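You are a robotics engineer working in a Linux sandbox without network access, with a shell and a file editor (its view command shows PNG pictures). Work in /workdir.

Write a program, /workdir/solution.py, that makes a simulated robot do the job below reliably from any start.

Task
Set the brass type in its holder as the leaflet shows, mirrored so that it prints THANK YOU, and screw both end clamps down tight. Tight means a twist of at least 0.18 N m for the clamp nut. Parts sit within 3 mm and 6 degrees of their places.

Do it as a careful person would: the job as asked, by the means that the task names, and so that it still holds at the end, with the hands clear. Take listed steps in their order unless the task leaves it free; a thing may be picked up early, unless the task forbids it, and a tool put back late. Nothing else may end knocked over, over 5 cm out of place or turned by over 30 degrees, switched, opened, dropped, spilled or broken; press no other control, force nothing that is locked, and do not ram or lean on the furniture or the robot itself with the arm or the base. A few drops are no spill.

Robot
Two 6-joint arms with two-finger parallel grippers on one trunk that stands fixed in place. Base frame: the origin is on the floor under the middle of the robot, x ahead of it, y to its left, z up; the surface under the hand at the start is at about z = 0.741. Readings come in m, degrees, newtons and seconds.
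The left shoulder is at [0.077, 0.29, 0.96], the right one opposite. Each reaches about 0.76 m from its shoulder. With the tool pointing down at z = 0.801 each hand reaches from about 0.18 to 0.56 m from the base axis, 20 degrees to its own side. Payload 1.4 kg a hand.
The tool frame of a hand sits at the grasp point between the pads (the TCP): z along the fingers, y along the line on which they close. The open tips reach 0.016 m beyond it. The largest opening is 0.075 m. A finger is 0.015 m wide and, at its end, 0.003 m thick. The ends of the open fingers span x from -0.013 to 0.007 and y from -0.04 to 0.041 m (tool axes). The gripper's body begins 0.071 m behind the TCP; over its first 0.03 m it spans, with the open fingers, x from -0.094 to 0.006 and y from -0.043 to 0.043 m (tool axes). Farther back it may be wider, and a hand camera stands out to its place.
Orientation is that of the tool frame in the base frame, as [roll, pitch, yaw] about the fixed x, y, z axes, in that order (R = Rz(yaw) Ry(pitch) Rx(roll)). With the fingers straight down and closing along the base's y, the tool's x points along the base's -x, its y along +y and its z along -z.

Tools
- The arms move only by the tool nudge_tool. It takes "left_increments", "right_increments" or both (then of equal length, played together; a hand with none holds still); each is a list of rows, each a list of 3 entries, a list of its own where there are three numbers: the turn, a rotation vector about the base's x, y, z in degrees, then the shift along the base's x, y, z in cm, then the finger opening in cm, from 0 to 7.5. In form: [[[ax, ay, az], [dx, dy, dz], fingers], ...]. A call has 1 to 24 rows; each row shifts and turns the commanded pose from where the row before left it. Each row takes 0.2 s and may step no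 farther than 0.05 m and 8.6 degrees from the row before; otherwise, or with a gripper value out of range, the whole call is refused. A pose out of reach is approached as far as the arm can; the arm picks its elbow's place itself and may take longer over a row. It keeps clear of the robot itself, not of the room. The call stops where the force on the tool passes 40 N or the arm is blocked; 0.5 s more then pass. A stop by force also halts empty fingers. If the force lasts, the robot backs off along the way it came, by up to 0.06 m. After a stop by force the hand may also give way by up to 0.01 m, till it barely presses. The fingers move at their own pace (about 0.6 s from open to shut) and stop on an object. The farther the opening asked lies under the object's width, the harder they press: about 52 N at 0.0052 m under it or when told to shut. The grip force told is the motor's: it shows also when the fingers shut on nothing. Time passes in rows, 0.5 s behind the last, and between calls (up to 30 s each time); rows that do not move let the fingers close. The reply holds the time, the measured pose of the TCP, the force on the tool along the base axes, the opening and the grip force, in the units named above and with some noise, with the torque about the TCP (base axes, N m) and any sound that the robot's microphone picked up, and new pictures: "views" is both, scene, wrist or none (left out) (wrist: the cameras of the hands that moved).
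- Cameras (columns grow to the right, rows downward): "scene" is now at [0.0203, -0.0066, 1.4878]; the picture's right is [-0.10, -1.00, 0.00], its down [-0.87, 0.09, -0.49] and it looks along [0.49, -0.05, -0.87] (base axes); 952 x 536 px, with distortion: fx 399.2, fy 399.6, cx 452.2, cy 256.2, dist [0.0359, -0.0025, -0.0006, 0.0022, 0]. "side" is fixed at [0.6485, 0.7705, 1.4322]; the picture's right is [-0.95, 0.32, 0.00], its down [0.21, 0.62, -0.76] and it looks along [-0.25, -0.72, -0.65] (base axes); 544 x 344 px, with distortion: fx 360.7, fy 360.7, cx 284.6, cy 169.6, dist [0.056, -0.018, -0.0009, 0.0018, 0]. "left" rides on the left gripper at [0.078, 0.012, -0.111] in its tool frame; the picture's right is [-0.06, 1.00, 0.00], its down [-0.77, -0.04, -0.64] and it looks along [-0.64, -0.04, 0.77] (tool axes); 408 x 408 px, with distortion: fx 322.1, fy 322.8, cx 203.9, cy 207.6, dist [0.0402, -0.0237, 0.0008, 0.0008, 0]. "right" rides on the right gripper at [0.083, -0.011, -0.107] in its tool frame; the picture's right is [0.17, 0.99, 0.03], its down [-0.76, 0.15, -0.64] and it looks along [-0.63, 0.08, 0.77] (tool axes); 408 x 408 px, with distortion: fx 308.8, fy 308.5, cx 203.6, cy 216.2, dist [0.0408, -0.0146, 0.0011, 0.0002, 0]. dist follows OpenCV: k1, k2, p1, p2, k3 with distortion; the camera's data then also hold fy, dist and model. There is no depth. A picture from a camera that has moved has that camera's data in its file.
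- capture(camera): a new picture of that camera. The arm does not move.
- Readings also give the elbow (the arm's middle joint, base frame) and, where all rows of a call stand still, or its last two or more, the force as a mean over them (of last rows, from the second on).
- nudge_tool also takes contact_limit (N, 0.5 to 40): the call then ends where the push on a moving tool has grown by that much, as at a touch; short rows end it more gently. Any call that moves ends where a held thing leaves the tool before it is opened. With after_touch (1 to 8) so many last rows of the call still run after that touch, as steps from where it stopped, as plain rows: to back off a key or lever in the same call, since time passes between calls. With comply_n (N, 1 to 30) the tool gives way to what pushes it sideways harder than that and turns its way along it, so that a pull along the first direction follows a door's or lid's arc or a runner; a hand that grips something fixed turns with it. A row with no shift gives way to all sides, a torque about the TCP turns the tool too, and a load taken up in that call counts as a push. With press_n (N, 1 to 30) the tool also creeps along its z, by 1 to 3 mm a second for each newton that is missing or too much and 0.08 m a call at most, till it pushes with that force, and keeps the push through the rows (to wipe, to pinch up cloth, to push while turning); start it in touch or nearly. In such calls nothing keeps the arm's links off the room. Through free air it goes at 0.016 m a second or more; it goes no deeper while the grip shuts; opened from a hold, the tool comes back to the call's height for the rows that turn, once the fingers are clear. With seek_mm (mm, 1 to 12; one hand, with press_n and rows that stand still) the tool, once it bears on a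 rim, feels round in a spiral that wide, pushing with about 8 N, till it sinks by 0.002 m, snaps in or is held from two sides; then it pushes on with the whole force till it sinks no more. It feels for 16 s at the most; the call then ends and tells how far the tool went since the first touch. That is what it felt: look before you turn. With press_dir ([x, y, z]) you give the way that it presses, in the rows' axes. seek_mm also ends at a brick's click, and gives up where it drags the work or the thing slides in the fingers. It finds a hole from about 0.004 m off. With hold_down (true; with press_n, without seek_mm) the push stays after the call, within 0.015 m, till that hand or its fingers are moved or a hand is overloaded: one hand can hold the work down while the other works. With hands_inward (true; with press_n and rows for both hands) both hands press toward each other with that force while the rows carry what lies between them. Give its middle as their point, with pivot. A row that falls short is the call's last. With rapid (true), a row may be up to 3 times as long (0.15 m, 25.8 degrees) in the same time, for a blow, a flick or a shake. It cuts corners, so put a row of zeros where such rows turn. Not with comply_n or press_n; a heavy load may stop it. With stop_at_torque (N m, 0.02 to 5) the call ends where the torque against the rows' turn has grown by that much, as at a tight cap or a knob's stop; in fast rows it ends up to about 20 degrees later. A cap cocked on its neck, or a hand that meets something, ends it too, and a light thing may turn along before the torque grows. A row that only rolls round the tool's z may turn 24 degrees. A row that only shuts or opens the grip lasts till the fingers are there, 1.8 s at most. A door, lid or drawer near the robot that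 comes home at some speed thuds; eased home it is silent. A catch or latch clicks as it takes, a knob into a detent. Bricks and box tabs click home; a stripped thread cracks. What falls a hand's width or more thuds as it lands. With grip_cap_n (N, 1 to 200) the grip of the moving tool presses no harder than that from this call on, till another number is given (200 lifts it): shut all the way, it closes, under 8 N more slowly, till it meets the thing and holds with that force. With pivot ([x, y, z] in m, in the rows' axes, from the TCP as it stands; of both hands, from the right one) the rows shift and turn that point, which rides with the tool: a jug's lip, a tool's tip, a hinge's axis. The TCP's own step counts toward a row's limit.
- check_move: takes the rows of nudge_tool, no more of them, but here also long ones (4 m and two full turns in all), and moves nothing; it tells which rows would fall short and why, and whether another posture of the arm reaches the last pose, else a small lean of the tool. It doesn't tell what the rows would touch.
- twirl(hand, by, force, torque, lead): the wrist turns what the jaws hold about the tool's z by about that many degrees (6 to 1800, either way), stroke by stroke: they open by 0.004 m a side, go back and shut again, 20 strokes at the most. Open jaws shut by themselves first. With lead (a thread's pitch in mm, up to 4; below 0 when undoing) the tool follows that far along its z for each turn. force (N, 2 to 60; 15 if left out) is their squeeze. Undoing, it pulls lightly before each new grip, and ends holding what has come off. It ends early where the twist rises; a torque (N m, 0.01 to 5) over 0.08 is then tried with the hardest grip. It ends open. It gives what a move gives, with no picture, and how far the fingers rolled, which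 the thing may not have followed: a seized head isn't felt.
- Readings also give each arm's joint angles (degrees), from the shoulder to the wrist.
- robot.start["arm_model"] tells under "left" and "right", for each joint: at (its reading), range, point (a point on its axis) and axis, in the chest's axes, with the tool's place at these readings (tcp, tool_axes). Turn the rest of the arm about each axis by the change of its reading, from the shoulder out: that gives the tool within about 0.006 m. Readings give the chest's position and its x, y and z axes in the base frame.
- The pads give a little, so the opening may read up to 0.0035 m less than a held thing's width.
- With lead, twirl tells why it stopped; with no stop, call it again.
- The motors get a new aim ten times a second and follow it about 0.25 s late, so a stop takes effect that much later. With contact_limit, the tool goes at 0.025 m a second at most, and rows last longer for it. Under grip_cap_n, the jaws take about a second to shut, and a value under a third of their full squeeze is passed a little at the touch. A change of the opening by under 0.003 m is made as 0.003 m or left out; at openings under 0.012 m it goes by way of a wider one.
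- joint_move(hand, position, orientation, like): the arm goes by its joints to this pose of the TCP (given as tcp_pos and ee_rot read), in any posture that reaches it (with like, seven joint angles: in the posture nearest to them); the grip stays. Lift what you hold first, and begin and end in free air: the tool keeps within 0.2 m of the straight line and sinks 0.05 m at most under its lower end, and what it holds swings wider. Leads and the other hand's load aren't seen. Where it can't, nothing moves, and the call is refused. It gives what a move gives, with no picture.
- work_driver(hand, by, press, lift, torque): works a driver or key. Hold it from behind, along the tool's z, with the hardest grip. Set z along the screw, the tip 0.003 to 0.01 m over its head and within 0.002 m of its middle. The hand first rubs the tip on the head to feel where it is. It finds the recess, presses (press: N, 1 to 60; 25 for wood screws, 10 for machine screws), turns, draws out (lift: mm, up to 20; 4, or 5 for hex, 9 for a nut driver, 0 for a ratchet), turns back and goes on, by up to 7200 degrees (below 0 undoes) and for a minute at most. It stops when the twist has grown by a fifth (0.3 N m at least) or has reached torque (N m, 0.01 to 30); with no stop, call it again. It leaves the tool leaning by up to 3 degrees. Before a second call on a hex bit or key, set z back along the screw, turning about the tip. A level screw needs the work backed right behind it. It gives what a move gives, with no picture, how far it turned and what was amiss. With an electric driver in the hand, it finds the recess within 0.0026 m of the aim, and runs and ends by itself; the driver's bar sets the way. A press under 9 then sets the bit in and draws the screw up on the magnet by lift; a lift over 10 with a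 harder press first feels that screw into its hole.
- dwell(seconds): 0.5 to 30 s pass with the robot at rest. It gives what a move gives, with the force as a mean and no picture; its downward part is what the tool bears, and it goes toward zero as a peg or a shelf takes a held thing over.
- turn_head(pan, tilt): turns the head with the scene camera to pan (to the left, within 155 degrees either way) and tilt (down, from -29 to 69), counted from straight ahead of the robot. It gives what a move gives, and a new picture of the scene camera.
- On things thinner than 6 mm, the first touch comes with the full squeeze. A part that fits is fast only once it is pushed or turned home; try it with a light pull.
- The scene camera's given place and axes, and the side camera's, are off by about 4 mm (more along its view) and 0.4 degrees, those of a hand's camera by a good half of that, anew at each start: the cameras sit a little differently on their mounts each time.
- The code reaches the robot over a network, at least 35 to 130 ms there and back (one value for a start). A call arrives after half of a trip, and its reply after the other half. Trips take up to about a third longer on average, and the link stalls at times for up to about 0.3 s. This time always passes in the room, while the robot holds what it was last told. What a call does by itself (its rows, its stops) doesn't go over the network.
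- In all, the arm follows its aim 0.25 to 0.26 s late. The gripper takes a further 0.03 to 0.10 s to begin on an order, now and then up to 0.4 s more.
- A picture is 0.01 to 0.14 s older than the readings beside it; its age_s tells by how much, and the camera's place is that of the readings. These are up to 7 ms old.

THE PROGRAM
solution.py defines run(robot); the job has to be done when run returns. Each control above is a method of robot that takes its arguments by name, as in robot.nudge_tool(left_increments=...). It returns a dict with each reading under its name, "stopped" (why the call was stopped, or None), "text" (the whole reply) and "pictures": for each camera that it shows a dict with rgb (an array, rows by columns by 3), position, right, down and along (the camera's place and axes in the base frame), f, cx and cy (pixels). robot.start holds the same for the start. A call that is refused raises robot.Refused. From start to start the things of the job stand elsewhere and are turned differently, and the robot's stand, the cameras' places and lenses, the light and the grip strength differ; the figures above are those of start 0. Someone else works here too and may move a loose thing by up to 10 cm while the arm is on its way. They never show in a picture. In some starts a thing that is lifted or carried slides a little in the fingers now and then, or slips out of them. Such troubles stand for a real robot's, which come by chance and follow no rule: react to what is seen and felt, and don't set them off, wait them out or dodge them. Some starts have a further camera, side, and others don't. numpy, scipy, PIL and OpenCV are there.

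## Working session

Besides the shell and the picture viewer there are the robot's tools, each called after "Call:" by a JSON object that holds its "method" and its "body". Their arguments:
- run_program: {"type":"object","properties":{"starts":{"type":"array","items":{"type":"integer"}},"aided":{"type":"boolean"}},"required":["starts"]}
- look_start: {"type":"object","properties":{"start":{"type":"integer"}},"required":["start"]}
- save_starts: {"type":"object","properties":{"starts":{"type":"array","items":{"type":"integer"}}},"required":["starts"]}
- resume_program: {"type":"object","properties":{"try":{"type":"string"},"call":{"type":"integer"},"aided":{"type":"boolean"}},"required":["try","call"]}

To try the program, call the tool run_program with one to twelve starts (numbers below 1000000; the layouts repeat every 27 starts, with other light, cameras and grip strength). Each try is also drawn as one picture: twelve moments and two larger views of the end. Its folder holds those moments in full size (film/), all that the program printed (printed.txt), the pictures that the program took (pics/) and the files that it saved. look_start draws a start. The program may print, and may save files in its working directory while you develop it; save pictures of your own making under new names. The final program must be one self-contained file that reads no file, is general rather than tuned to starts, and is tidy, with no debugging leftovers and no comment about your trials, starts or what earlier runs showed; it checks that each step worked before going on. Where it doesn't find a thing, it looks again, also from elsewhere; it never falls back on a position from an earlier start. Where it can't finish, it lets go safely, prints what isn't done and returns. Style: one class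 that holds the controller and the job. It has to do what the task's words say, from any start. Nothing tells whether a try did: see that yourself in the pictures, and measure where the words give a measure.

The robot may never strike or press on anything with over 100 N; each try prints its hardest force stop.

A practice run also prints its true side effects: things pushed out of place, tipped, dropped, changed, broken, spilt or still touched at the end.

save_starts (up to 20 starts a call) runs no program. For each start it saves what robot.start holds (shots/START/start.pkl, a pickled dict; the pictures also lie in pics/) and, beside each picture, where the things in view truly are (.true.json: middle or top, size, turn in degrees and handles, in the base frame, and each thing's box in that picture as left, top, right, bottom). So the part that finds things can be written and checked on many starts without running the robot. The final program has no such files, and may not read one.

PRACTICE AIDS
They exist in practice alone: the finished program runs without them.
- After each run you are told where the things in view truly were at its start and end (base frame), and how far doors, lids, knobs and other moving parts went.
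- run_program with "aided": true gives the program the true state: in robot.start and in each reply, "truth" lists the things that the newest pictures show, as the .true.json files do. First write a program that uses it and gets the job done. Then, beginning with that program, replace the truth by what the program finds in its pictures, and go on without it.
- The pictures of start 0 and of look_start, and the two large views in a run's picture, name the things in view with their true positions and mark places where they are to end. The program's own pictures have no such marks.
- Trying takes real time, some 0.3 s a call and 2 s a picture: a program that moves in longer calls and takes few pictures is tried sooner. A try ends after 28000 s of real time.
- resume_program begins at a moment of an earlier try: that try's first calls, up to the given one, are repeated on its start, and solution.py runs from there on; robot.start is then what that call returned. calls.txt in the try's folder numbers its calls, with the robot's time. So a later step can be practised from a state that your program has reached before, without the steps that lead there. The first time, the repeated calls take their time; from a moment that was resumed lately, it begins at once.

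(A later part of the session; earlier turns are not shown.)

```bash
cd /workdir; cat src/64_look* src/66_plan*
```

```text
    # ------------------------------------------------------------ looking

    def look(self, arm):
        """A new picture of the hand's camera; while the fingers are empty they tell where the camera sits."""
        view = make_view(self.call("capture", camera=arm.hand)["pictures"][arm.hand])
        if arm.mount is None:
            arm.mount = inverse(view.pose) @ arm.reading
        if arm.held is None and np.trace(arm.mount_spread[:3, :3]) > (0.2 * MM) ** 2:
            fit = fit_shape(view, finger_shape(arm.width), arm.mount, arm.mount_spread)
            self.say("    mount", round(fit.share, 2), between(arm.mount, fit.pose) * U6)
            if fit.share > 0.6:
                arm.mount = fit.pose
                arm.mount_spread = np.linalg.inv(np.linalg.inv(arm.mount_spread) + blunted(fit, 0.2 * MM, 0.5 * DEG))
        view.arm, view.blockers = arm, hand_solids(arm.mount, arm.width)
        view.slots, view.camera = arm.slots, lambda mean: self.tool(arm, mean) @ inverse(arm.mount)
        return view

    def look_with_head(self, pan, tilt):
        for arm in self.arms:
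            self.park(arm)
        view = make_view(self.call("turn_head", pan=pan, tilt=tilt)["pictures"]["scene"])
        view.slots, view.camera = self.head_slots, lambda mean: view.pose @ screw(mean[self.head_slots])
        return view

    def sight(self, view, slots, place):
        """How a thing's pose in the camera's frame follows from the unknowns, and which of them matter."""
        return lambda mean: inverse(view.camera(mean)) @ place(mean), np.r_[view.slots, self.bench_slot, slots]

    def screens(self, view, but=None):
        """The solids of the parts, in the camera's frame."""
        places = [(part, self.place_of(part)) for part in self.lying() if part.name]
        places += [(arm.held, self.tool(arm) @ arm.grip) for arm in self.arms if arm.held]
        local = inverse(view.camera(self.belief.mean))
        return [(local @ place, SHAPES[part.name].solids[0]) for part, place in places if part is not but]

    def see_holder(self, view):
        """Ties the camera to the holder; if that shows clearly where it was not expected, the arm has given way."""
        predict, slots = self.sight(view, self.holder_slots, self.holder)
        (guess, spread), screens = foresee(self.belief, predict, slots), self.screens(view)
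        if in_sight(view, apply(guess, HOLDER.edges[:, :3]), screens).sum() < 40:
            return False
        fit = fit_holder(view, guess, spread, screens)
        self.note("holder", fit, guess, view)
        sighting = (predict, slots, fit.pose, blunted(fit, 0.15 * MM, 0.15 * DEG))
        if fit.share > 0.6 and assimilate(self.belief, *sighting):
            return True
        if fit.share < 0.8 or view.arm is None:
            return False
        doubt_unknowns(self.belief, view.slots[PLAY], 4 * PLAY_SIZE)
        doubt_unknowns(self.belief, view.slots[STRETCH], ARM_SIGMA[STRETCH])
        return assimilate(self.belief, *sighting)

    def accept(self, view, part, fit):
        predict, slots = self.sight(view, part.slots, lambda mean: self.place_of(part, mean))
        turn = np.array([2, 2, 1e4 if part.name == "nut" else 0.5]) * DEG
        return fit.share > 0.6 and assimilate(self.belief, predict, slots, fit.pose, blunted(fit, 0.2 * MM, turn, 0.008))

    def track(self, view, part):
        """Refines the place of a part that should be just where it was."""
        guess, spread = foresee(self.belief, *self.sight(view, part.slots, lambda mean: self.place_of(part, mean)))
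        screens = self.screens(view, part)
        screens += [(inverse(view.camera(self.belief.mean)) @ self.holder(), planes) for planes in HOLDER.solids[1:]]
        fit = fit_shape(view, SHAPES[part.name], guess, spread + ROUGH / 4, screens)
        self.note("track " + part.name, fit, guess, view)
        return self.accept(view, part, fit)

    def search(self, view, part):
        """Looks for a part all round its place, and lays what is amiss to the part rather than to the arm."""
        camera, place, offsets = view.camera(self.belief.mean), self.place_of(part), (-8 * MM, 0, 8 * MM)
        fit = max((fit_shape(view, SHAPES[part.name], inverse(camera) @ shifted(place, shift), ROUGH)
                   for shift in corners(offsets, offsets, (0,))), key=lambda fit: fit.share)
        self.note("search " + part.name, fit, inverse(camera) @ place, view)
        if fit.share < 0.72:
            return False
        self.relocate(part.slots, place, 12 * MM, 5 * DEG, 4 * MM)
        return self.accept(view, part, fit)

    def spot(self, arm, part):
        """Looks at a part that the hand is about to touch; a stretched arm is less sure of where it is."""
        view = self.look(arm)
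        if arm.joints[2] < STRETCHED:
            return self.search(view, part) or self.track(view, part)
        return self.track(view, part) or self.search(view, part)

    def recognise(self, view, part, names):
        """Looks for a part near its place, however it is turned, and gives it the name that fits it best."""
        camera = view.camera(self.belief.mean)
        middle = inverse(camera) @ pose(self.middle_of(part))
        found = suggestions(view, middle, 16 * MM, names)
        fits = [(fit_shape(view, SHAPES[name], guess, ROUGH), score, name) for score, name, guess in found]
        self.say("   recognise", self.place_of(part)[:2, 3] * 1e3, [(n, round(s, 2), round(f.share, 2)) for f, s, n in fits])
        fits = [entry for entry in fits if entry[0].share > 0.62]
        if not fits:
            return False
        fit, _, name = max(fits, key=lambda entry: entry[0].share / 2 + entry[1])
        place = camera @ fit.pose
        if any(other.name and other is not part and np.linalg.norm((self.place_of(other) - place)[:3, 3]) < 10 * MM
               for other in self.lying()):
            return False
        part.name = name
        self.relocate(part.slots, place, 20 * MM, 10 * DEG)
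        self.note("recognise " + name, fit, fit.pose, view)
        return self.accept(view, part, fit)

    def see_grip(self, arm, view):
        """Checks how the held part sits; it has slid if it is clearly neither as first seen nor as it then stood."""
        axes, outline = np.kron(np.eye(2), arm.grip[:3, :3]), SHAPES[arm.held.name]
        fit = fit_shape(view, outline, arm.looks[0], axes.T @ np.diag(GRIP_SIGMA ** 2) @ axes)
        self.note("grip", fit, arm.looks[0], view)
        now, *before = (project(view, apply(place, outline.box[1::2])) for place in (fit.pose, *arm.looks))
        if fit.share > 0.6 and np.linalg.norm(now - before, axis=2).mean(1).min() > 1:
            slide = max((inverse(place) @ fit.pose for place in arm.looks), key=np.trace)
            self.say("   SLID", between(np.eye(4), slide) * U6)
            arm.grip, arm.looks = arm.grip @ slide, arm.looks @ slide

    def learn_grip(self, arm, part):
        """Sees how a part that still stands on its ground sits in the closed fingers."""
        place, outline = self.place_of(part), SHAPES[part.name]
        arm.held, arm.grip = part, squeezed(part.name, inverse(self.tool(arm)) @ place)
        axes, view, top = np.kron(np.eye(2), arm.grip[:3, :3]), self.look(arm), outline.box[1, 2] * EZ
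        fit = fit_shape(view, outline, arm.mount @ arm.grip, 4 * axes.T @ np.diag(GRIP_SIGMA ** 2) @ axes)
        self.note("grip", fit, arm.mount @ arm.grip, view)
        arm.grip = shifted(arm.grip, apply(inverse(arm.mount) @ fit.pose, top) - apply(arm.grip, top))
        arm.looks = np.array([fit.pose, arm.mount @ arm.grip])
        self.ground(arm, place[2, 3])

    def ground(self, arm, height):
        """Moves the held part's estimate along the line of sight, where pictures tell little, to a known height."""
        place = self.tool(arm) @ arm.grip
        sight = apply(place, SHAPES[arm.held.name].box[1, 2] * EZ) - (self.tool(arm) @ inverse(arm.mount))[:3, 3]
        sight[2] = min(sight[2], -0.7 * np.linalg.norm(sight[:2]))
        arm.grip = inverse(self.tool(arm)) @ shifted(place, sight / sight[2] * (height - place[2, 3]))

    def vantages(self, arm, point):
        """Poses from which the hand's camera sees a point of the bench well, the best first."""
        bearing, reach = polar_of(arm.chain, pose((max(point[0], STAND_FRONT + 0.1), point[1], 0)))[:2]
        for heading in np.array([0, 45, -45]) * DEG:
            for back, lean in itertools.product((0, 0.03, 0.06, 0.1), np.array([0, 15, 28, 40]) * DEG):
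                tool = polar_pose(arm.chain, bearing, max(reach, 0.24) - back, self.bench() + TRAVEL_HEIGHT, heading, lean)
                joints = self.joints_for(arm, tool)
                if freedom(arm.chain, joints) > 6 * DEG and self.headroom(arm, tool, joints) > 25 * MM:
                    yield tool
                    break

    def views(self, part):
        """Pictures of a part by the nearer hand's camera, from one side after another."""
        point = self.place_of(part)[:3, 3]
        arm = self.arms[int(point[1] < 0)]
        self.use(arm)
        for tool in self.vantages(arm, point):
            self.travel(arm, tool, 50 * MM)
            view = self.look(arm)
            self.see_holder(view)
            yield view

    def inspect(self, part):
        """Looks for a part that may have moved a little; one that is not found is forgotten."""
        found = any(self.recognise(view, part, [part.name]) or self.track(view, part) for view in self.views(part))
        if not found:
            self.forget(part)
        return found

    def identify(self, part):
        """Finds out what a thing is; a brass block that shows no letter from any side is a toppled type."""
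        for view in self.views(part):
            if self.recognise(view, part, set(STOCK)):
                return
            if not (part.name and self.track(view, part)):
                letters = [TOPPLED[part.name].letter] if part.name else self.missing()
                self.recognise(view, part, [name for name, lie in TOPPLED.items() if lie.letter in letters])

    def chart(self, view):
        """Charts the cards from a picture of the head and gives the places of things that are not yet known."""
        camera = view.camera(self.belief.mean)
        bench, eye = bench_map(view, camera, self.bench() + PLATE_THICKNESS), camera[:3, 3]
        bodies = [apply(self.holder(), corners((-length, length), (-width, width), (-PLATE_THICKNESS, top)))
                  for _, _, length, width, _, top in PLANS["holder"][:2]]
        covered = np.max([silhouette(bench, eye, body) for body in bodies], 0)
        for part in self.lying():
            cells = silhouette(bench, eye, apply(self.place_of(part), SHAPES[part.name or "nut"].box))
            self.say("    fit odd", part.name, bench.odd[cells > 0].mean())
            if bench.odd[cells > 0].mean() < 0.15:
                self.forget(part)
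            else:
                covered |= cells
        big, tall = tall_things(bench, covered)
        if self.room is None:
            self.room = MAP_STEP * cv2.distanceTransform(1 - tall * (bench.points[..., 0] > 0.56), cv2.DIST_L2, 5)
        self.note_chart(bench, covered, big, tall)
        return loose_things(bench, covered, big)

    def find_holder(self):
        for direction in HEAD_DIRECTIONS:
            view = self.look_with_head(*direction)
            guess = guess_holder(bench_map(view, view.pose, self.bench() + PLATE_THICKNESS))
            if guess is not None:
                self.relocate(self.holder_slots, guess, 8 * MM, 3 * DEG)
                if self.see_holder(view):
                    self.chart(view)
                    return
        raise Setback("the holder was not found")

    def calibrate(self, arm):
        """Learns where the arm truly is by looking at the holder from several sides."""
        self.use(arm)
        self.look(arm)
        seen = 0
        for along, height, heading in ((0.06, 0.15, 0), (0.1, 0.12, 60), (0, 0.1, -50), (0.08, 0.09, -70), (0.1, 0.13, 20)):
            bearing, reach = polar_of(arm.chain, self.holder() @ pose(-arm.side * along * EX))[:2]
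            lean = np.interp(reach, (0.42, 0.52), (0, 22 * DEG))
            self.travel(arm, polar_pose(arm.chain, bearing, min(reach, 0.5), self.bench() + height, arm.side * heading * DEG, lean), 50 * MM)
            seen += self.see_holder(self.look(arm))
            if seen == 3:
                return
        raise Setback(f"the {arm.hand} hand's camera did not find the holder")

    def missing(self):
        """The names of the parts that are not known to be there, unless toppled types account for them all."""
        names = [part.name for part in self.parts]
        absent = [name for name in dict.fromkeys(STOCK) if names.count(name) < STOCK.count(name)]
        return absent if len(absent) > sum(name in TOPPLED for name in names) else []

    def survey(self):
        """Finds the parts that are missing: the head shows where something lies, and a hand's camera what it is."""
        self.parts = [part for part in self.parts if part.name]
        for radius, direction in itertools.product((0.47, 0.8), HEAD_DIRECTIONS):
            places = [place for place in self.chart(self.look_with_head(*direction))
                      if np.linalg.norm(place - self.holder()[:3, 3]) < radius]
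            strangers = [Record(name=None, level=0.0, slots=add_unknowns(self.belief, [*place[:2], 0, 0], np.zeros(4)))
                         for place in sorted(places, key=lambda place: (place[1] > 0, abs(place[1])))]
            self.parts += strangers
            for part in strangers:
                known = [ground_plan(other.name, self.place_of(other)) for other in self.lying() if other.name]
                if not self.missing() or any(gap_to(plan, self.middle_of(part)[None]) < 4 * MM for plan in known):
                    self.forget(part)
                else:
                    self.identify(part)
            if not self.missing() and not any(part.name for part in strangers):
                return

    def forget(self, part):
        self.parts = [other for other in self.parts if other is not part]

    # ------------------------------------------------------------ planning

    def effort(self, arm, tool, lean):
        """How awkward a pose of the tool is for the arm; endless if it cannot get there and up again."""
        joints = self.joints_for(arm, tool)
        spare = freedom(arm.chain, joints)
        if spare < 3 * DEG or freedom(arm.chain, self.joints_for(arm, self.raised(tool))) < 2 * DEG \
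                or self.headroom(arm, tool, joints) < 6 * MM:
            return np.inf
        return (((lean - 15 * DEG) / (15 * DEG)) ** 2 + (max(62 * DEG - joints[2], 0) / (11 * DEG)) ** 2
                + (max(10 * DEG - spare, 0) / (4 * DEG)) ** 2)

    def elbowroom(self, tool, hand, plan):
        """The distance from the points of a hand to the things of a ground plan; none if they near the bench."""
        points, floor = apply(tool, hand), self.bench()
        height = points[:, 2].min() - floor
        return min(gap_to(plan, points[points[:, 2] < floor + 50 * MM]), height + 3 * MM) if height > 2 * MM else 0.0

    def efforts(self, part, place, headings, offsets, margin):
        """The effort of each grasp of a part in this place, by arm, heading, lean and offset."""
        table, plan = np.full((len(self.arms), len(HEADINGS), len(LEANS), len(offsets)), np.inf), self.obstacles(part)
        plan = plan[np.linalg.norm(plan[:, :2] - place[:2, 3], axis=1) < 0.22 + plan[:, 2]]
        for (a, arm), h, (l, lean) in itertools.product(enumerate(self.arms), np.flatnonzero(headings), enumerate(LEANS)):
            hand = hand_skin(arm.mount, span(part.name, HEADINGS[h]), opening_for(part.name, HEADINGS[h]))
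            for o, offset in enumerate(offsets):
                tool = place @ grasp_pose(part.name, HEADINGS[h], lean, offset)
                effort = self.effort(arm, tool, lean) if o == 0 or lean > 45 * DEG else effort
                room = self.elbowroom(tool, hand, plan) if effort < np.inf else 0.0
                if room > margin:
                    table[a, h, l, o] = effort + abs(offset) / (8 * MM) + 1.5 * np.exp((margin - room) / (1.5 * MM))
        return table

    def stages(self, part):
        """Free spots of the bench where a part can be put down to be taken anew."""
        plan, spots = self.obstacles(part), corners(np.arange(0.28, 0.5, 0.02), np.arange(-0.4, 0.41, 0.02), (self.bench(),))
        spots = spots[[gap_to(plan, spot[None]) > (58 if part.name == "clamp" else 42) * MM for spot in spots]]
        return [spots[np.linalg.norm(spots[:, :2] - stage, axis=1).argmin()] for stage in STAGES] if len(spots) else []

    def plan(self, part, goal, at_once=True):
        """The part's next move: to the goal or, if no grasp suits both places, to a spot from which one does."""
        skew = np.abs([heading - squared(part.name, heading) for heading in HEADINGS])
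        square = np.round([squared(part.name, heading) / HEADINGS[1] for heading in HEADINGS]).astype(int)
        narrow = np.array([span(part.name, heading) < 0.055 for heading in HEADINGS])
        across = (np.abs(np.sin(HEADINGS)) < 0.01) | (part.name == "nut")
        offsets = OFFSETS[:1] if part.name == "nut" else OFFSETS
        taking = 0.4 * self.efforts(part, self.place_of(part), narrow & (skew < 31 * DEG), offsets, 2.5 * MM)
        taking += (skew[:, None, None] / (12 * DEG)) ** 2
        setting = self.efforts(part, goal, across, offsets, 1.2 * MM)
        sweeps = clockwise_room(setting)
        if part.name == "nut":
            setting += (150 * DEG / (sweeps + DEG)) ** 2
        alike = range(0, 24, 1 if part.name == "nut" else 12 if part.name in REVERSIBLE else 24)

        def option(table, place, turn, onward, final):
            total = taking + table[:, (square + turn) % 24]
            a, h, l, o = np.unravel_index(total.argmin(), total.shape)
            return Record(effort=total.min() + onward, arm=self.arms[a], heading=HEADINGS[h], lean=LEANS[l],
                          offset=OFFSETS[o], place=place @ upright(0, HEADINGS[turn]), turn=HEADINGS[turn], final=final,
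                          sweep=sweeps[a, (square[h] + turn) % 24, l, o])

        options = [option(setting, goal, turn, 0, True) for turn in alike if at_once]
        if min((choice.effort for choice in options), default=np.inf) > setting.min() + 2.5:
            for spot in self.stages(part):
                table = 0.4 * self.efforts(part, pose(spot), narrow | True, OFFSETS[:1], 5 * MM)
                for turn in range(24):
                    onward = min((np.roll(table, twin - turn, 1) + setting).min() for twin in alike)
                    options.append(option(table, pose(spot), turn, 2.5 + min(onward, 50), False))
        best = min(options, key=lambda choice: choice.effort, default=None)
        return best if best and best.effort < np.inf else None

    def plan_sweep(self, part):
        """A push with the shut fingers' flank, which reaches farther than a grasp, that brings a part nearer."""
        middle, plan, options = self.middle_of(part), self.obstacles(part), []
        body = apply(self.place_of(part), SHAPES[part.name].box)
        for arm, side, angle, bank in itertools.product(self.arms, (-1, 1), np.arange(40, 121, 10) * DEG, SWEEP_BANKS):
            heading = polar_of(arm.chain, pose(middle))[0] - side * angle
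            touch, hand = sweep_pose(body, heading, side * bank), hand_skin(arm.mount, 0)
            way = touch[:3, 0]
            for length in np.arange(-10, 81, 10) * MM:
                tool = shifted(touch, length * way)
                if self.effort(arm, tool, bank) == np.inf or self.elbowroom(tool, hand, plan) < 5 * MM \
                        or length > 0 and gap_to(plan, body + length * way) < 15 * MM:
                    break
                options.append(Record(gain=self.remoteness(middle) - self.remoteness(middle + length * way), arm=arm,
                                      start=shifted(touch, -10 * MM * way), end=tool, shift=length * way))
        return max((option for option in options if option.gain > 12 * MM), key=lambda option: option.gain, default=None)

    def plan_roll(self, part):
        """A grasp and a place, its own if possible, with room to tip a toppled type over."""
        offset = TOPPLED[part.name].size[0] / 2 - 12.5 * MM
        grasp, plan, options = grasp_pose(part.name, 0, ROLL_LEAN, offset), self.obstacles(part), []
        places = [self.place_of(part)] + [upright(spot, yaw) for spot in self.stages(part) for yaw in HEADINGS]
        for arm, place in itertools.product(self.arms, places):
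            tools, here = (place @ grasp, place @ tipping(part.name, ROLL_ANGLE) @ grasp), place is places[0]
            hand = hand_skin(arm.mount, opening_for(part.name, 0))
            room = min(gap_to(plan, apply(tool, hand)) for tool in tools)
            effort = sum(self.effort(arm, tool, 0) for tool in tools) + 3 * (not here) + 10 * MM / max(room, MM)
            if room > 3 * MM and effort < np.inf:
                options.append(Record(effort=effort, arm=arm, heading=0, lean=ROLL_LEAN, offset=offset, place=place,
                                      final=here))
        if not options:
            raise Setback(f"there is no room to roll the {part.name}")
        return min(options, key=lambda option: option.effort)

    def plan_strokes(self, step):
        """The grasp of a nut on its stud from which it can be turned farthest in one stroke."""
        efforts = self.efforts(step.part, self.seat(step), HEADINGS >= 0, OFFSETS[:1], 1.5 * MM)
        sweeps = clockwise_room(np.where(efforts < 25, efforts, np.inf))
        if not sweeps.any():
            raise Setback("there is no room to turn the nut")
        a, h, l, o = np.unravel_index((sweeps - 0.3 * np.abs(LEANS - 15 * DEG)[:, None]).argmax(), sweeps.shape)
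        return Record(arm=self.arms[a], heading=HEADINGS[h], lean=LEANS[l], sweep=sweeps[a, h, l, o])
```

```bash
cd /workdir; cat src/68_job* src/90_run*
```

```text
    # ------------------------------------------------------------ handling a part

    def confirm(self, arm, part):
        planned = self.place_of(part)
        if not self.spot(arm, part):
            self.forget(part)
            raise Setback(f"the {part.name} is not where it was")
        if abs(between(planned, self.place_of(part))[5]) > 9 * DEG:
            raise Setback(f"the {part.name} is turned otherwise than it seemed")

    def pick(self, part, move):
        """Comes down on the part by steps, with a look at each, grips it and lifts it."""
        arm, grasp = move.arm, grasp_pose(part.name, move.heading, move.lean, move.offset)
        self.say("MOVE", part.name, move.arm.hand, move.heading / DEG, move.lean / DEG, move.offset * 1e3, move.final, move.effort)
        self.use(arm)
        self.travel(arm, shifted(self.place_of(part) @ grasp, 30 * MM * EZ), opening_for(part.name, move.heading))
        self.confirm(arm, part)
        self.glide(arm, shifted(self.place_of(part) @ grasp, 7 * MM * EZ), 0.2)
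        self.spot(arm, part)
        self.lower(arm, self.place_of(part) @ grasp)
        self.say("  grasp error", between(self.place_of(part) @ grasp, self.tool(arm)) * U6)
        self.set_fingers(arm, 0)
        self.say("  width", arm.width * 1e3, span(part.name, squared(part.name, move.heading)) * 1e3)
        misfit = arm.width + PAD_GIVE - span(part.name, squared(part.name, move.heading))
        if abs(misfit) > (8 * MM if part.name in TOPPLED else 2 * MM):
            raise Setback(f"the {part.name} was not gripped")
        self.learn_grip(arm, part)
        self.say("  moved by closing", self.offset(arm, self.place_of(part)) * U6)
        self.glide(arm, self.raised(self.tool(arm)))

    def carried(self, arm, place):
        """The tool's pose that puts the held part in this place."""
        return place @ inverse(arm.grip)

    def offset(self, arm, place):
        """How far the held part is from this place, in the place's axes."""
        return between(place, self.tool(arm) @ arm.grip)

    def steer(self, arm, place):
        self.lower(arm, self.carried(arm, place), arm.grip[:3, 3])

    def touch_down(self, arm, place):
        """Lowers the held part on to the place till something bears it; gives its offset from there."""
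        self.steer(arm, shifted(place, -7 * MM * EZ))
        self.say("  touched down", self.offset(arm, place) * U6)
        return self.offset(arm, place)

    def ease(self, arm):
        """Takes the strain off the joints, so that the hand does not spring away when it opens."""
        self.drive(arm, [arm.joints + (arm.command - arm.joints).clip(*arm.lag[::-1])])

    def open_up(self, arm):
        self.ease(arm)
        arm.held = None
        self.set_fingers(arm, arm.width + 12 * MM)

    def let_go(self, arm, level):
        """Leaves the held part standing on this level above the bench; True if it is then seen there."""
        part, place = arm.held, self.tool(arm) @ arm.grip
        part.level = level
        self.relocate(part.slots, place, 1.5 * MM, 3 * DEG)
        self.open_up(arm)
        self.glide(arm, shifted(self.tool(arm), 30 * MM * EZ), 0.2)
        view = self.look(arm)
        self.see_holder(view)
        return self.track(view, part) or self.inspect(part)

    def check_approach(self, arm):
        view = self.look(arm)
        self.see_grip(arm, view)
        self.see_holder(view)

    def put_down(self, arm, place):
        self.travel(arm, self.carried(arm, shifted(place, 25 * MM * EZ)))
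        self.check_approach(arm)
        self.glide(arm, self.carried(arm, shifted(place, 2 * MM * EZ)), 0.15)
        self.touch_down(arm, place)
        self.let_go(arm, 0.0)

    def sweep(self, part, move):
        """Pushes a part along the bench and sees where it has got to."""
        arm, planned = move.arm, self.middle_of(part)
        self.say("SWEEP", part.name, arm.hand, polar_of(arm.chain, move.start) * [1 / DEG, 1e3, 1e3, 1 / DEG, 1 / DEG, 1 / DEG], move.shift * 1e3, move.gain * 1e3)
        self.use(arm)
        self.travel(arm, shifted(move.start, 30 * MM * EZ), 0)
        self.confirm(arm, part)
        self.glide(arm, shifted(move.start, self.middle_of(part) - planned + 5 * MM * EZ), 0.2)
        self.spot(arm, part)
        start, end = (shifted(tool, self.middle_of(part) - planned) for tool in (move.start, move.end))
        self.lower(arm, start)
        self.glide(arm, end, 0.12)
        self.say("  swept", mismatch(end, self.tool(arm)) * U6)
        self.glide(arm, shifted(end, -8 * MM * unit(move.shift)), 0.12)
        self.belief.mean[part.slots[:2]] += move.shift[:2]
        self.inspect(part)

    def roll(self, part, move):
        """Tips a toppled type on to its next face; a zigzag of such rolls brings up all its faces in turn."""
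        arm, lie, self.zigzag = move.arm, TOPPLED[part.name], -self.zigzag
        rolled = tipping(part.name, -90 * DEG) @ upright((lie.size[0] + lie.size[2]) / 2 * EX, self.zigzag)
        self.pick(part, move)
        place = self.place_of(part) @ tipping(part.name, ROLL_ANGLE) @ rolled
        part.name, arm.grip, arm.looks = lie.rolled, arm.grip @ rolled, arm.looks @ rolled
        self.put_down(arm, place)
        self.identify(part)

    def seat(self, step, back=0.0, height=0.0, turn=0.0):
        """A step's seat, or a place to its left and above it."""
        return self.holder() @ shifted(step.seat, (-back, 0, height)) @ upright(0, turn)

    def come_over(self, arm, step, turn, back=0.0):
        """Brings the held part from well above its seat past its neighbour's top and down to the rim."""
        above, near = (self.seat(step, step.way_in + back, height - step.seat[2, 3], turn)
                       for height in (46 * MM, 30 * MM))
        self.travel(arm, self.carried(arm, above))
        self.check_approach(arm)
        self.glide(arm, self.carried(arm, near), 0.15)
        self.check_approach(arm)
        self.say("  over", self.offset(arm, self.seat(step, turn=turn)) * U6)
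        for height in (25 * MM, 19.5 * MM) if step.way_in else ():
            self.steer(arm, self.seat(step, step.way_in + back, height, turn))
        self.steer(arm, self.seat(step, step.way_in / 4 + back, step.rim + 1.5 * MM, turn))

    def insert(self, step, move):
        """Sets the held type or clamp down in its seat, and tries anew if it lands on a rim or beside its place.

        A type that has landed on something comes down farther from its neighbour the next time.
        """
        arm, part, inside, grounded, misses = move.arm, move.arm.held, False, False, 0
        for attempt in range(10):
            back = 0.0 if inside or step.name == "clamp" else np.clip(misses - 1, 0, 3) * MM
            if inside:
                hop = [self.seat(step, -step.snug, height, move.turn) for height in (7 * MM, 5 * MM)]
                self.follow(arm, [self.carried(arm, place) for place in hop], 0.1)
            else:
                self.come_over(arm, step, move.turn, back)
            inside = self.touch_down(arm, self.seat(step, back - step.snug, 0, move.turn))[2] < 3 * MM
            if not inside:
                misses += 1
                continue
            self.ease(arm)
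            self.check_approach(arm)
            self.say("  eased", self.offset(arm, self.seat(step)) * U6)
            if not grounded or self.offset(arm, self.seat(step))[2] < 0:
                self.ground(arm, self.seat(step)[2, 3])
                grounded = True
            self.say("  grounded", self.offset(arm, self.seat(step)) * U6)
            if abs(self.offset(arm, self.seat(step, -step.snug))[0]) < (1.2 + 0.15 * attempt) * MM:
                if self.let_go(arm, PLATE_THICKNESS + BEVEL) and self.sits(step, part):
                    step.part = part
                return
        raise Setback(f"the {step.name} did not go into its seat")

    def sits(self, step, part, tolerance=2.5 * MM):
        error = between(self.seat(step), self.place_of(part))
        self.say("SITS", part.name, error * U6)
        turn = 0 if part.name == "nut" else wrap(error[5], np.pi if part.name in REVERSIBLE else 2 * np.pi)
        return np.linalg.norm(error[:3]) < tolerance and abs(turn) < 5 * DEG

    # ------------------------------------------------------------ the nuts

    def stroke(self, arm, step, tool, sweep):
        """Turns the gripped nut clockwise from this pose of the tool; True once it is tight."""
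        def along(angle):
            return shifted(turned(tool, -angle * EZ, self.seat(step)[:3, 3]), -angle * THREAD_LEAD * EZ)

        def progress():
            return sweep / 2 - mismatch(along(sweep / 2), self.tool(arm))[5]

        for _ in range(10):
            angles = np.linspace(progress(), sweep, 30)[1:]
            if angles[0] > sweep - 5 * DEG or self.follow(arm, [along(a) for a in angles], 0.8, stop_at_torque=SNUG_TORQUE):
                break
            twists = []
            for angle in np.arange(progress(), sweep, 3 * DEG)[1:]:
                self.drive(arm, [self.joints_for(arm, along(angle))] * 2)
                twists.append(arm.torque[2])
                self.say("   twist", (step.turned + angle) / DEG, (angle - progress()) / DEG, arm.torque * 100, arm.force)
                if any(len(twists) >= count and min(twists[-count:]) > least for count, least in TIGHT):
                    self.say("TIGHT", (step.turned + progress()) / DEG, np.array(twists) * 100)
                    return True
                if len(twists) > 1 and max(twists[-2:]) < 0.14:
                    break
        step.turned += progress()
        self.say("  stroke", step.turned / DEG, mismatch(along(sweep), self.tool(arm)) * U6, arm.torque[2], arm.width * 1e3)
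        return False

    def start_nut(self, step, move):
        """Sets the held nut on its stud and turns it till a light pull shows that the thread has taken it."""
        arm, nut = move.arm, move.arm.held
        for _ in range(8):
            self.come_over(arm, step, move.turn)
            if np.linalg.norm(self.touch_down(arm, self.seat(step, 0, step.rim, move.turn))[:2]) > 1.5 * MM:
                continue
            step.turned = 0.0
            self.stroke(arm, step, self.carried(arm, self.seat(step, 0, step.rim - 3 * MM, move.turn)), move.sweep)
            before = self.tool(arm)
            self.glide(arm, shifted(before, 9 * MM * EZ), 0.1)
            self.say("  pulled", mismatch(before, self.tool(arm)) * U6, arm.force)
            if self.tool(arm)[2, 3] < before[2, 3] + 4 * MM:
                step.part, nut.level = nut, PLATE_THICKNESS + step.seat[2, 3]
                self.relocate(nut.slots, self.seat(step), 1 * MM, np.pi)
                self.open_up(arm)
                return
        raise Setback("the thread did not take the nut")

    def tighten(self, step):
        """Screws the started nut down, stroke by stroke."""
        move = self.plan_strokes(step)
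        arm, grasp = move.arm, grasp_pose("nut", move.heading, move.lean, 0)
        self.say("STROKES", arm.hand, move.heading / DEG, move.lean / DEG, move.sweep / DEG)

        def grasping(turn=0.0):
            return self.seat(step, 0, max(THREAD_LENGTH - step.turned * THREAD_LEAD, 0) + 0.5 * MM, turn) @ grasp

        self.use(arm)
        self.travel(arm, shifted(grasping(), 15 * MM * EZ), opening_for("nut", 0))
        self.see_holder(self.look(arm))
        self.glide(arm, grasping(), 0.15)
        for count in range(int(1.5 * THREAD_LENGTH / THREAD_LEAD / move.sweep)):
            self.say("  regrip", mismatch(grasping(), self.tool(arm)) * U6)
            self.set_fingers(arm, 0)
            if abs(arm.width + PAD_GIVE - 2 * NUT_RADIUS) > 2 * MM:
                raise Setback("the nut was not gripped")
            tight = self.stroke(arm, step, grasping(), move.sweep)
            self.open_up(arm)
            if tight:
                return
            if count % 3 == 1:
                self.see_holder(self.look(arm))
            self.follow(arm, [grasping(turn) for turn in np.linspace(-move.sweep, 0, 30)[1:]])
        raise Setback("the nut did not get tight")

    # ------------------------------------------------------------ the job

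    def loose(self):
        return [part for part in self.lying() if part.name and all(part is not step.part for step in self.steps)]

    def free_hands(self):
        """Puts down what a hand still holds and opens its fingers."""
        for arm in self.arms:
            if arm.held and arm.width > 8 * MM:
                place, spots = self.tool(arm) @ arm.grip, self.stages(arm.held)
                if not spots:
                    raise Setback(f"there is no free spot for the {arm.held.name}")
                spot = min(spots, key=lambda spot: np.linalg.norm(spot - place[:3, 3]))
                self.put_down(arm, upright(spot, yaw_of(place)))
            elif arm.opening == 0:
                self.forget(arm.held)
                self.open_up(arm)

    def shift(self, part, move):
        """Makes a planned move to another spot of the bench; False if there is none."""
        if move:
            self.pick(part, move)
            self.put_down(move.arm, move.place)
        return bool(move)

    def set_aside(self, part):
        """Moves a part to a free spot near the robot; False if it cannot be gripped where it is."""
        seats = {step.name: self.seat(step) for step in self.steps}
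        return self.shift(part, self.plan(part, seats[part.name.split()[0]], at_once=False))

    def get_at(self, part):
        """Pushes a part that cannot be gripped nearer, or else takes its nearest neighbour away."""
        middle = self.middle_of(part)
        move = self.plan_sweep(part) if self.remoteness(middle) > FAR else None
        others = {np.linalg.norm(self.middle_of(other) - middle): other for other in self.loose()}
        if move:
            self.sweep(part, move)
        elif not any(self.set_aside(others[distance]) for distance in sorted(others) if 0 < distance < 0.2):
            self.forget(part)
            raise Setback(f"there is no way to grip the {part.name}")

    def gather(self):
        """Brings one of the far parts nearer; True if none is left."""
        if self.missing():
            self.survey()
        part = min((part for part in self.loose() if self.remoteness(self.middle_of(part)) > FAR),
                   key=lambda part: self.remoteness(self.middle_of(part)), default=None)
        if part and not self.set_aside(part):
            self.get_at(part)
        return part is None

    def stand_up(self, part):
        """Makes the next move that brings a toppled type nearer to standing on its foot."""
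        move = self.plan_roll(part)
        if move.final:
            self.roll(part, move)
        elif not self.shift(part, self.plan(part, move.place)):
            self.get_at(part)

    def fetch(self, step, parts):
        """Takes the handiest of the parts to the step's seat, or a move nearer to that."""
        moves = [(part, self.plan(part, self.seat(step))) for part in parts]
        part, move = min(moves, key=lambda pair: pair[1].effort if pair[1] else np.inf)
        if move and move.final:
            self.pick(part, move)
            (self.start_nut if step.name == "nut" else self.insert)(step, move)
        elif not self.shift(part, move):
            self.get_at(part)

    def candidates(self, step):
        """The loose parts that suit a step, or else the toppled types."""
        return ([part for part in self.loose() if part.name == step.name]
                or [part for part in self.loose() if part.name in TOPPLED])

    def advance(self, step):
        """Makes the next move of a step; True once the step is done."""
        if step.part is None:
            if not self.candidates(step):
                self.survey()
            parts = self.candidates(step)
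            if not parts:
                raise Setback(f"the {step.name} was not found")
            if parts[0].name in TOPPLED:
                self.stand_up(parts[0])
            else:
                self.fetch(step, parts)
        if step.part and step.name == "nut":
            self.tighten(step)
        return step.part is not None

    def persist(self, action, *arguments):
        """Repeats an action, beginning anew after each setback, till it tells that it is done."""
        setbacks = 0
        for _ in range(32):
            self.checkpoint(action.__name__ + " " + " ".join(step.name for step in arguments))
            try:
                self.free_hands()
                if action(*arguments):
                    return True
            except (Setback, self.robot.Refused) as setback:
                self.say("SETBACK", setback)
                print(f"Setback: {setback}")
                setbacks += 1
                if setbacks == 10:
                    break
        return False

    def prepare(self):
        if self.room is None:
            self.find_holder()
        for arm in self.arms:
            self.calibrate(arm)
        return True

    def proofread(self):
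        """Looks the finished row over; a step whose part has left its seat no longer counts as done."""
        for step in self.steps:
            part = step.part
            self.relocate(part.slots, self.place_of(part), 1.5 * MM, 3 * DEG)
            step.done = any(self.track(view, part) and self.sits(step, part, 3 * MM) for view in self.views(part))
        return True

    def stand_back(self):
        for arm in self.arms:
            self.park(arm)
        return True

    def abandon(self):
        """With no way left to tidy up, sets down what is held right below the hand and lifts the hands clear."""
        for arm in self.arms:
            with suppress(Setback, self.robot.Refused):
                if arm.held:
                    place = self.tool(arm) @ arm.grip
                    self.touch_down(arm, shifted(place, (self.bench() - place[2, 3]) * EZ))
                    self.open_up(arm)
                self.glide(arm, self.raised(self.tool(arm)))

    def work(self):
        if self.persist(self.prepare):
            self.persist(self.gather)
            for step in self.steps:
                step.done = step.done or self.persist(self.advance, step)
                if not step.done:
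                    break
            else:
                self.persist(self.proofread)
        if not self.persist(self.stand_back):
            self.abandon()
        undone = [step.name for step in self.steps if not step.done]
        print("Not done: " + ", ".join(undone) if undone else "The type is set and both clamps are tight.")


def run(robot):
    Typesetter(robot).work()
```

```bash
cd /workdir/dev; ls; cat core.py; cat t_top.py; cat cp.py; cat check.py; cat build.py; cat ed.py
```

```text
build.py
check.py
core.py
cp.py
crop.py
drift.py
e1.py
e10.py
e11.py
e2.py
e3.py
e4.py
e5.py
e6.py
e7.py
e8.py
e9.py
ed.py
exp_arm.py
exp_head.py
finger.pkl
fit_finger.py
fit_holder.py
ikfit.py
ikfit2.py
ikfit3.py
lib.py
logger.py
m2.py
m3.py
m4.py
m5.py
m6.py
m7.py
m_data.py
m_fit.py
mdata.pkl
meas.pkl
meas2.pkl
mont.py
notes.py
plot.py
q.py
sag.pkl
show.py
sits.py
slips.py
t_armfit.py
t_armfit2.py
t_armfit3.py
t_dbg.py
t_dims.py
t_hand.py
t_hold.py
t_hold2.py
t_hold3.py
t_hold4.py
t_ik.py
t_lag.py
t_lag2.py
t_low.py
t_meas.py
t_nut.py
t_parts.py
t_plan.py
t_play.py
t_plot.py
t_prof.py
t_refit.py
t_replay.py
t_sag.py
t_scene.py
t_tmp.py
t_tmp2.py
t_tmp3.py
t_top.py
t_var.py
x_gather.py
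x_roll.py
import glob as _g
for _f in sorted(_g.glob('/workdir/src/[1-5]*.py')): exec(compile(open(_f).read().replace('share=float(np.average(found, weights=edges[:, 7])))','share=float(np.average(found, weights=edges[:, 7])), debug=(edges, pixels, normals, offsets, weights))'),_f,'exec'))
import pickle,json,glob,time,sys
from mont import mont
np.set_printoptions(precision=4,suppress=True,linewidth=170)
def loadrun(run):
    L=pickle.load(open(f'/workdir/runs/{run}/log.pkl','rb'))
    F={c:sorted(glob.glob(f'/workdir/runs/{run}/pics/*_{c}.png'),key=lambda f:int(f.split('/')[-1].split('_')[0])) for c in ('left','right','scene','side')}
    k={c:0 for c in F}
    for e in L:
        for c,p in e['r']['pictures'].items():
            p['file']=F[c][k[c]]; k[c]+=1
    return L
def pic(p): return dict(p,rgb=cv2.imread(p['file'])[:,:,::-1].copy())
def read_pose(r,h): return pose(r[h+'_tcp_pos'],Rotation.from_euler('xyz',r[h+'_ee_rot'],degrees=True).as_matrix())
def tname(t):
    n=t['name']; return 'nut' if 'nut' in n else 'clamp' if 'clamp' in n else 'heart' if 'heart' in n else n.split()[1].upper() if 'letter' in n else None
def tpose(t,z):
    P=upright([*t['centre'][:2],z],t['yaw']*DEG)
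    return P@pose((CLAMP_NOSE-CLAMP_TAIL)/2*EX) if tname(t)=='clamp' else P
def draw(view,fits,sc=2,crop=None,size=None):
    i=cv2.resize(view.image[:,:,::-1].clip(0,255).astype(np.uint8),None,fx=sc,fy=sc,interpolation=cv2.INTER_CUBIC)
    for f in fits:
        if not f.count: continue
        e=f.debug[0]; px=project(view,apply(f.pose,e[:,:3])); w=f.debug[4]
        for u,k in zip(px,w): cv2.circle(i,tuple(np.round(((u+.5)*sc-.5)*16).astype(int)),14,(255,0,255) if k>.2 else (255,255,0),-1,cv2.LINE_AA,4)
    if crop is not None:
        u=((crop[:2]+.5)*sc).astype(int); r=int(crop[2]*sc); i=np.pad(i,((400,400),(400,400),(0,0)))[u[1]+400-r:u[1]+400+r,u[0]+400-r:u[0]+400+r]
    if size: i=cv2.resize(i,(size,size),interpolation=cv2.INTER_AREA)
    return i[::-1,::-1].copy()
def jac(ch,q):
    T=forward(ch,q); return np.transpose([mismatch(T,forward(ch,q+1e-6*u))/1e-6 for u in np.eye(6)])
def chains(L): return {h:make_chain(L[0]['r']['arm_model'][h],pose(L[0]['r']['chest position'])) for h in ('left','right')}
from core import *
L={e['n']:e for e in loadrun('037_start53')}; ims=[]
def test(n,xy,letter):
    e=L[n]; (h,p),=e['r']['pictures'].items(); v=make_view(pic(p))
    m=[x['mount'][h] for x in L.values() if 'mount' in x][-1]; cam=e['tool'][h]@inverse(m); v.blockers=hand_solids(m,.05)
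    mid=inverse(cam)@pose([*xy,.741]); out=[]
    for a in range(3):
        name=f'{letter} (toppled, {a})'; s,pl=match_block(v,mid,.016,name,brassiness); f=fit_shape(v,SHAPES[name],pl,ROUGH); P=cam@f.pose
        print(n,name,round(s,2),round(f.share,2),(P[:3,3]*1e3).round(1),round(yaw_of(P)/DEG))
        ims.append(draw(v,[f],3,np.r_[project(v,f.pose[:3,3]),45],220))
for n in (918,920,922): test(n,(.538,.088),'O')
for n in (931,937): test(n,(.72,-.484) if n<937 else (.764,-.516),'O')
U=[t for t in L[918]['r']['truth'] if tname(t)=='U'][0]['centre'][:2]
test(918,U,'U')
mont(ims,6)
import glob,re,sys,time,pickle
src=''.join(open(f).read() for f in sorted(glob.glob('/workdir/src/*.py')))
exec(''.join(l for l in src.splitlines(True) if not re.match(r'\s*self\.(note\w*|say|checkpoint)\(',l)))
np.set_printoptions(precision=3,suppress=True,linewidth=200)
def load(run,n):
    s=Typesetter.__new__(Typesetter); vars(s).update(pickle.load(open(f'/workdir/runs/{run}/cp{n}.pkl','rb'))); return s
from core import *
np.set_printoptions(precision=1,suppress=True,linewidth=200)
def report(T):
    nuts=[t for t in T if tname(t)=='nut']; d={tname(t):t for t in T}
    if len(nuts)<2 or 'T' not in d: return 'incomplete truth'
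    a,b=(np.array(t['centre'][:2]) for t in nuts)
    if np.linalg.norm(a-d['T']['centre'][:2])>np.linalg.norm(b-d['T']['centre'][:2]): a,b=b,a; nuts=nuts[::-1]
    H=upright([*(a+b)/2,0],np.arctan2(*(a-b)[::-1])); out=[f'studs {np.linalg.norm(a-b)*1e3:.1f} nutyaw',*[round(wrap(t['yaw']*DEG-yaw_of(H))/DEG) for t in nuts]]
    for s in leaflet():
        if s.name=='nut': continue
        e=min((between(H@s.seat,tpose(t,BEVEL)) for t in T if tname(t)==s.name),key=lambda e:abs(e[0]))
        out.append(f"{s.name[:2]}({e[0]*1e3:.1f},{e[1]*1e3:.1f},{wrap(e[5],np.pi if s.name in REVERSIBLE else 2*np.pi)/DEG:.0f})")
    return ' '.join(map(str,out))
if __name__=='__main__':
  for r in sorted(glob.glob('/workdir/runs/'+sys.argv[1]+'*')):
    L=pickle.load(open(r+'/log.pkl','rb'))
    print(r.split('/')[-1],report(L[-1]['r'].get('truth',[])))
import glob,sys,re
s=''.join(open(f).read() for f in sorted(glob.glob('/workdir/src/*.py')))
res=[a[7:] for a in sys.argv if a.startswith('resume=')]; sys.argv=[a for a in sys.argv if not a.startswith('resume=')]
if res:
    import base64
    run,n=res[0].split(':'); s+='\nRESUME=%r\n'%base64.b64encode(open(f'/workdir/runs/{run}/cp{n}.pkl','rb').read())
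if len(sys.argv)>1:
    s=s.replace('share=float(np.average(found, weights=edges[:, 7])))','share=float(np.average(found, weights=edges[:, 7])), debug=(edges, pixels, normals, offsets, weights))')
    s+='\n\n'+open('/workdir/dev/logger.py').read()+''.join('\n'+open(f).read() for f in sys.argv[1:] if f!='-')
else:
    s=''.join(l for l in s.splitlines(True) if not re.match(r'\s*self\.(note\w*|say|checkpoint)\(',l))
compile(s,'solution.py','exec')
open('/workdir/solution.py','w').write(s)
import glob
def F(n): return glob.glob(f'/workdir/src/{n}_*')[0]
def sub(n,a,b):
    s=open(F(n)).read(); assert s.count(a)>=1,(n,a); open(F(n),'w').write(s.replace(a,b))
def cut(n,a,b,new):
    s=open(F(n)).read(); i=s.index(a); j=s.index(b,i) if b else len(s); open(F(n),'w').write(s[:i]+new+s[j:])
```

```bash
cd /workdir; ls runs | tail -30; ls runs/039_start47 | head -20; grep -n -i "recognise.*'O'\|track O\|search O\|recognise O\|MOVE O\|SETBACK" runs/039_start47/notes.txt | head -30; grep -n -i "recognise.*'O'\|track O\|search O\|recognise O\|MOVE O\|SETBACK" runs/039_start55/notes.txt | head -20
```

```text
037_start115
037_start147
037_start47
037_start49
037_start50
037_start51
037_start52
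037_start53
037_start54
037_start55
037_start68
037_start89
038_start33
038_start42
038_start47
038_start49
038_start50
038_start53
039_start147
039_start33
039_start35
039_start39
039_start47
039_start53
039_start54
039_start55
039_start56
039_start57
039_start58
039_start68
calls.txt
chart22.png
chart3.png
chart400.png
chart405.png
chart53.png
cp0.pkl
cp1012.pkl
cp115.pkl
cp19.pkl
cp245.pkl
cp389.pkl
cp396.pkl
cp457.pkl
cp511.pkl
cp53.pkl
cp569.pkl
cp759.pkl
cp786.pkl
cp836.pkl
40:[40]    recognise [238. 110.] [('O', 1.04, 0.87), ('O', 1.04, 0.88)]
41:[40]     fit recognise O 0.88 117 [0. 0. 0. 0. 0. 0.]
375:[396] SETBACK the H is not where it was
918:[887] MOVE O left 75.0 5.0 0.0 False 5.42
919:[890]     fit track O 0.70 117 [-1.1 -1.  -1.9  0.4  1.5 -3.1]
920:[892]     fit track O 0.67 117 [ 1.2 -0.4 -1.2 -0.8  0.4 -3.3]
929:[898] SETBACK the O was not gripped
931:[900] MOVE O left 75.0 5.0 0.0 False 5.42
932:[904]     fit track O 0.77 117 [ 0.7 -1.3 -2.2 -0.7 -0.2 -4.2]
933:[906]     fit track O 0.72 117 [ 0.6 -0.4 -1.  -0.7 -0.2 -4.5]
941:[911] SETBACK the O was not gripped
943:[913] MOVE O left 75.0 5.0 0.0 False 5.42
944:[917]     fit track O 0.76 117 [ 0.7 -0.6 -2.3 -0.5 -2.1 -8.4]
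946:[917]     fit search O 0.80 117 [ -2.2  -5.1   3.   -3.7   1.3 -11.1]
947:[917] SETBACK the O is turned otherwise than it seemed
949:[917] MOVE O left 90.0 5.0 0.0 False 3.85
950:[921]     fit track O 0.77 117 [ 1.2  1.7 -1.4 -2.2 -0.3  0.7]
951:[923]     fit track O 0.75 117 [ 0.   0.7 -1.  -1.9  0.2  1.9]
960:[929] SETBACK the O was not gripped
962:[931] MOVE O left 90.0 5.0 0.0 False 3.85
963:[935]     fit track O 0.77 117 [ 1.  -0.1 -0.5 -1.8 -1.7  3.1]
964:[937]     fit track O 0.75 117 [ 0.8 -0.3 -0.4 -2.7 -0.5  3.6]
975:[946] SETBACK the O was not gripped
977:[948] MOVE O left 90.0 5.0 0.0 False 3.85
978:[952]     fit track O 0.75 117 [ 1.4 -0.2 -0.3 -2.2 -1.2  2.2]
979:[954]     fit track O 0.73 117 [-0.  -0.4 -0.5 -2.4 -0.4  3.5]
987:[959] SETBACK the O was not gripped
989:[961] MOVE O left 90.0 5.0 0.0 False 3.85
990:[965]     fit track O 0.75 117 [ 0.6 -0.2 -0.5 -2.1 -0.9  3.1]
991:[967]     fit track O 0.74 117 [ 0.1  0.3 -0.7 -2.  -0.8  4.1]
45:[44]    recognise [656. 226.] [('O', 1.02, 0.78), ('O', 1.02, 0.8)]
46:[44]     fit recognise O 0.80 103 [0. 0. 0. 0. 0. 0.]
659:[679] MOVE O left 90.0 36.0 0.0 False 4.41
660:[683]     fit track O 0.71 101 [ 0.9 -0.2 -2.4 -0.1  0.4 -1.4]
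661:[685]     fit track O 0.64 101 [ 0.2 -0.2 -0.5  0.4 -0.2  0.9]
673:[694] SETBACK the O was not gripped
675:[696] MOVE O left 90.0 36.0 0.0 False 4.4
676:[700]     fit track O 0.77 101 [-0.7 -0.2 -1.3 -0.8 -0.   2.1]
677:[702]     fit track O 0.62 101 [-0.2  0.8 -0.4  0.2 -0.3  2.1]
687:[709] SETBACK the O was not gripped
689:[711] MOVE O left 90.0 36.0 0.0 False 4.4
690:[715]     fit track O 0.78 102 [ 0.5 -0.2 -1.5 -0.7  0.1  2.5]
691:[717]     fit track O 0.71 101 [-0.5 -0.8  0.4 -0.5 -0.2  0.8]
701:[724] SETBACK the O was not gripped
703:[726] MOVE O left 90.0 36.0 0.0 False 4.4
704:[730]     fit track O 0.71 117 [ 0.2  0.3 -1.6 -0.5  0.6  2.9]
705:[732]     fit track O 0.74 101 [-0.1 -0.4  0.2 -0.5  0.4 -1.1]
714:[739] SETBACK the O was not gripped
716:[741] MOVE O left 90.0 36.0 0.0 False 4.4
717:[745]     fit track O 0.77 101 [-0.   0.6 -1.3 -0.7  0.3  0.1]
```

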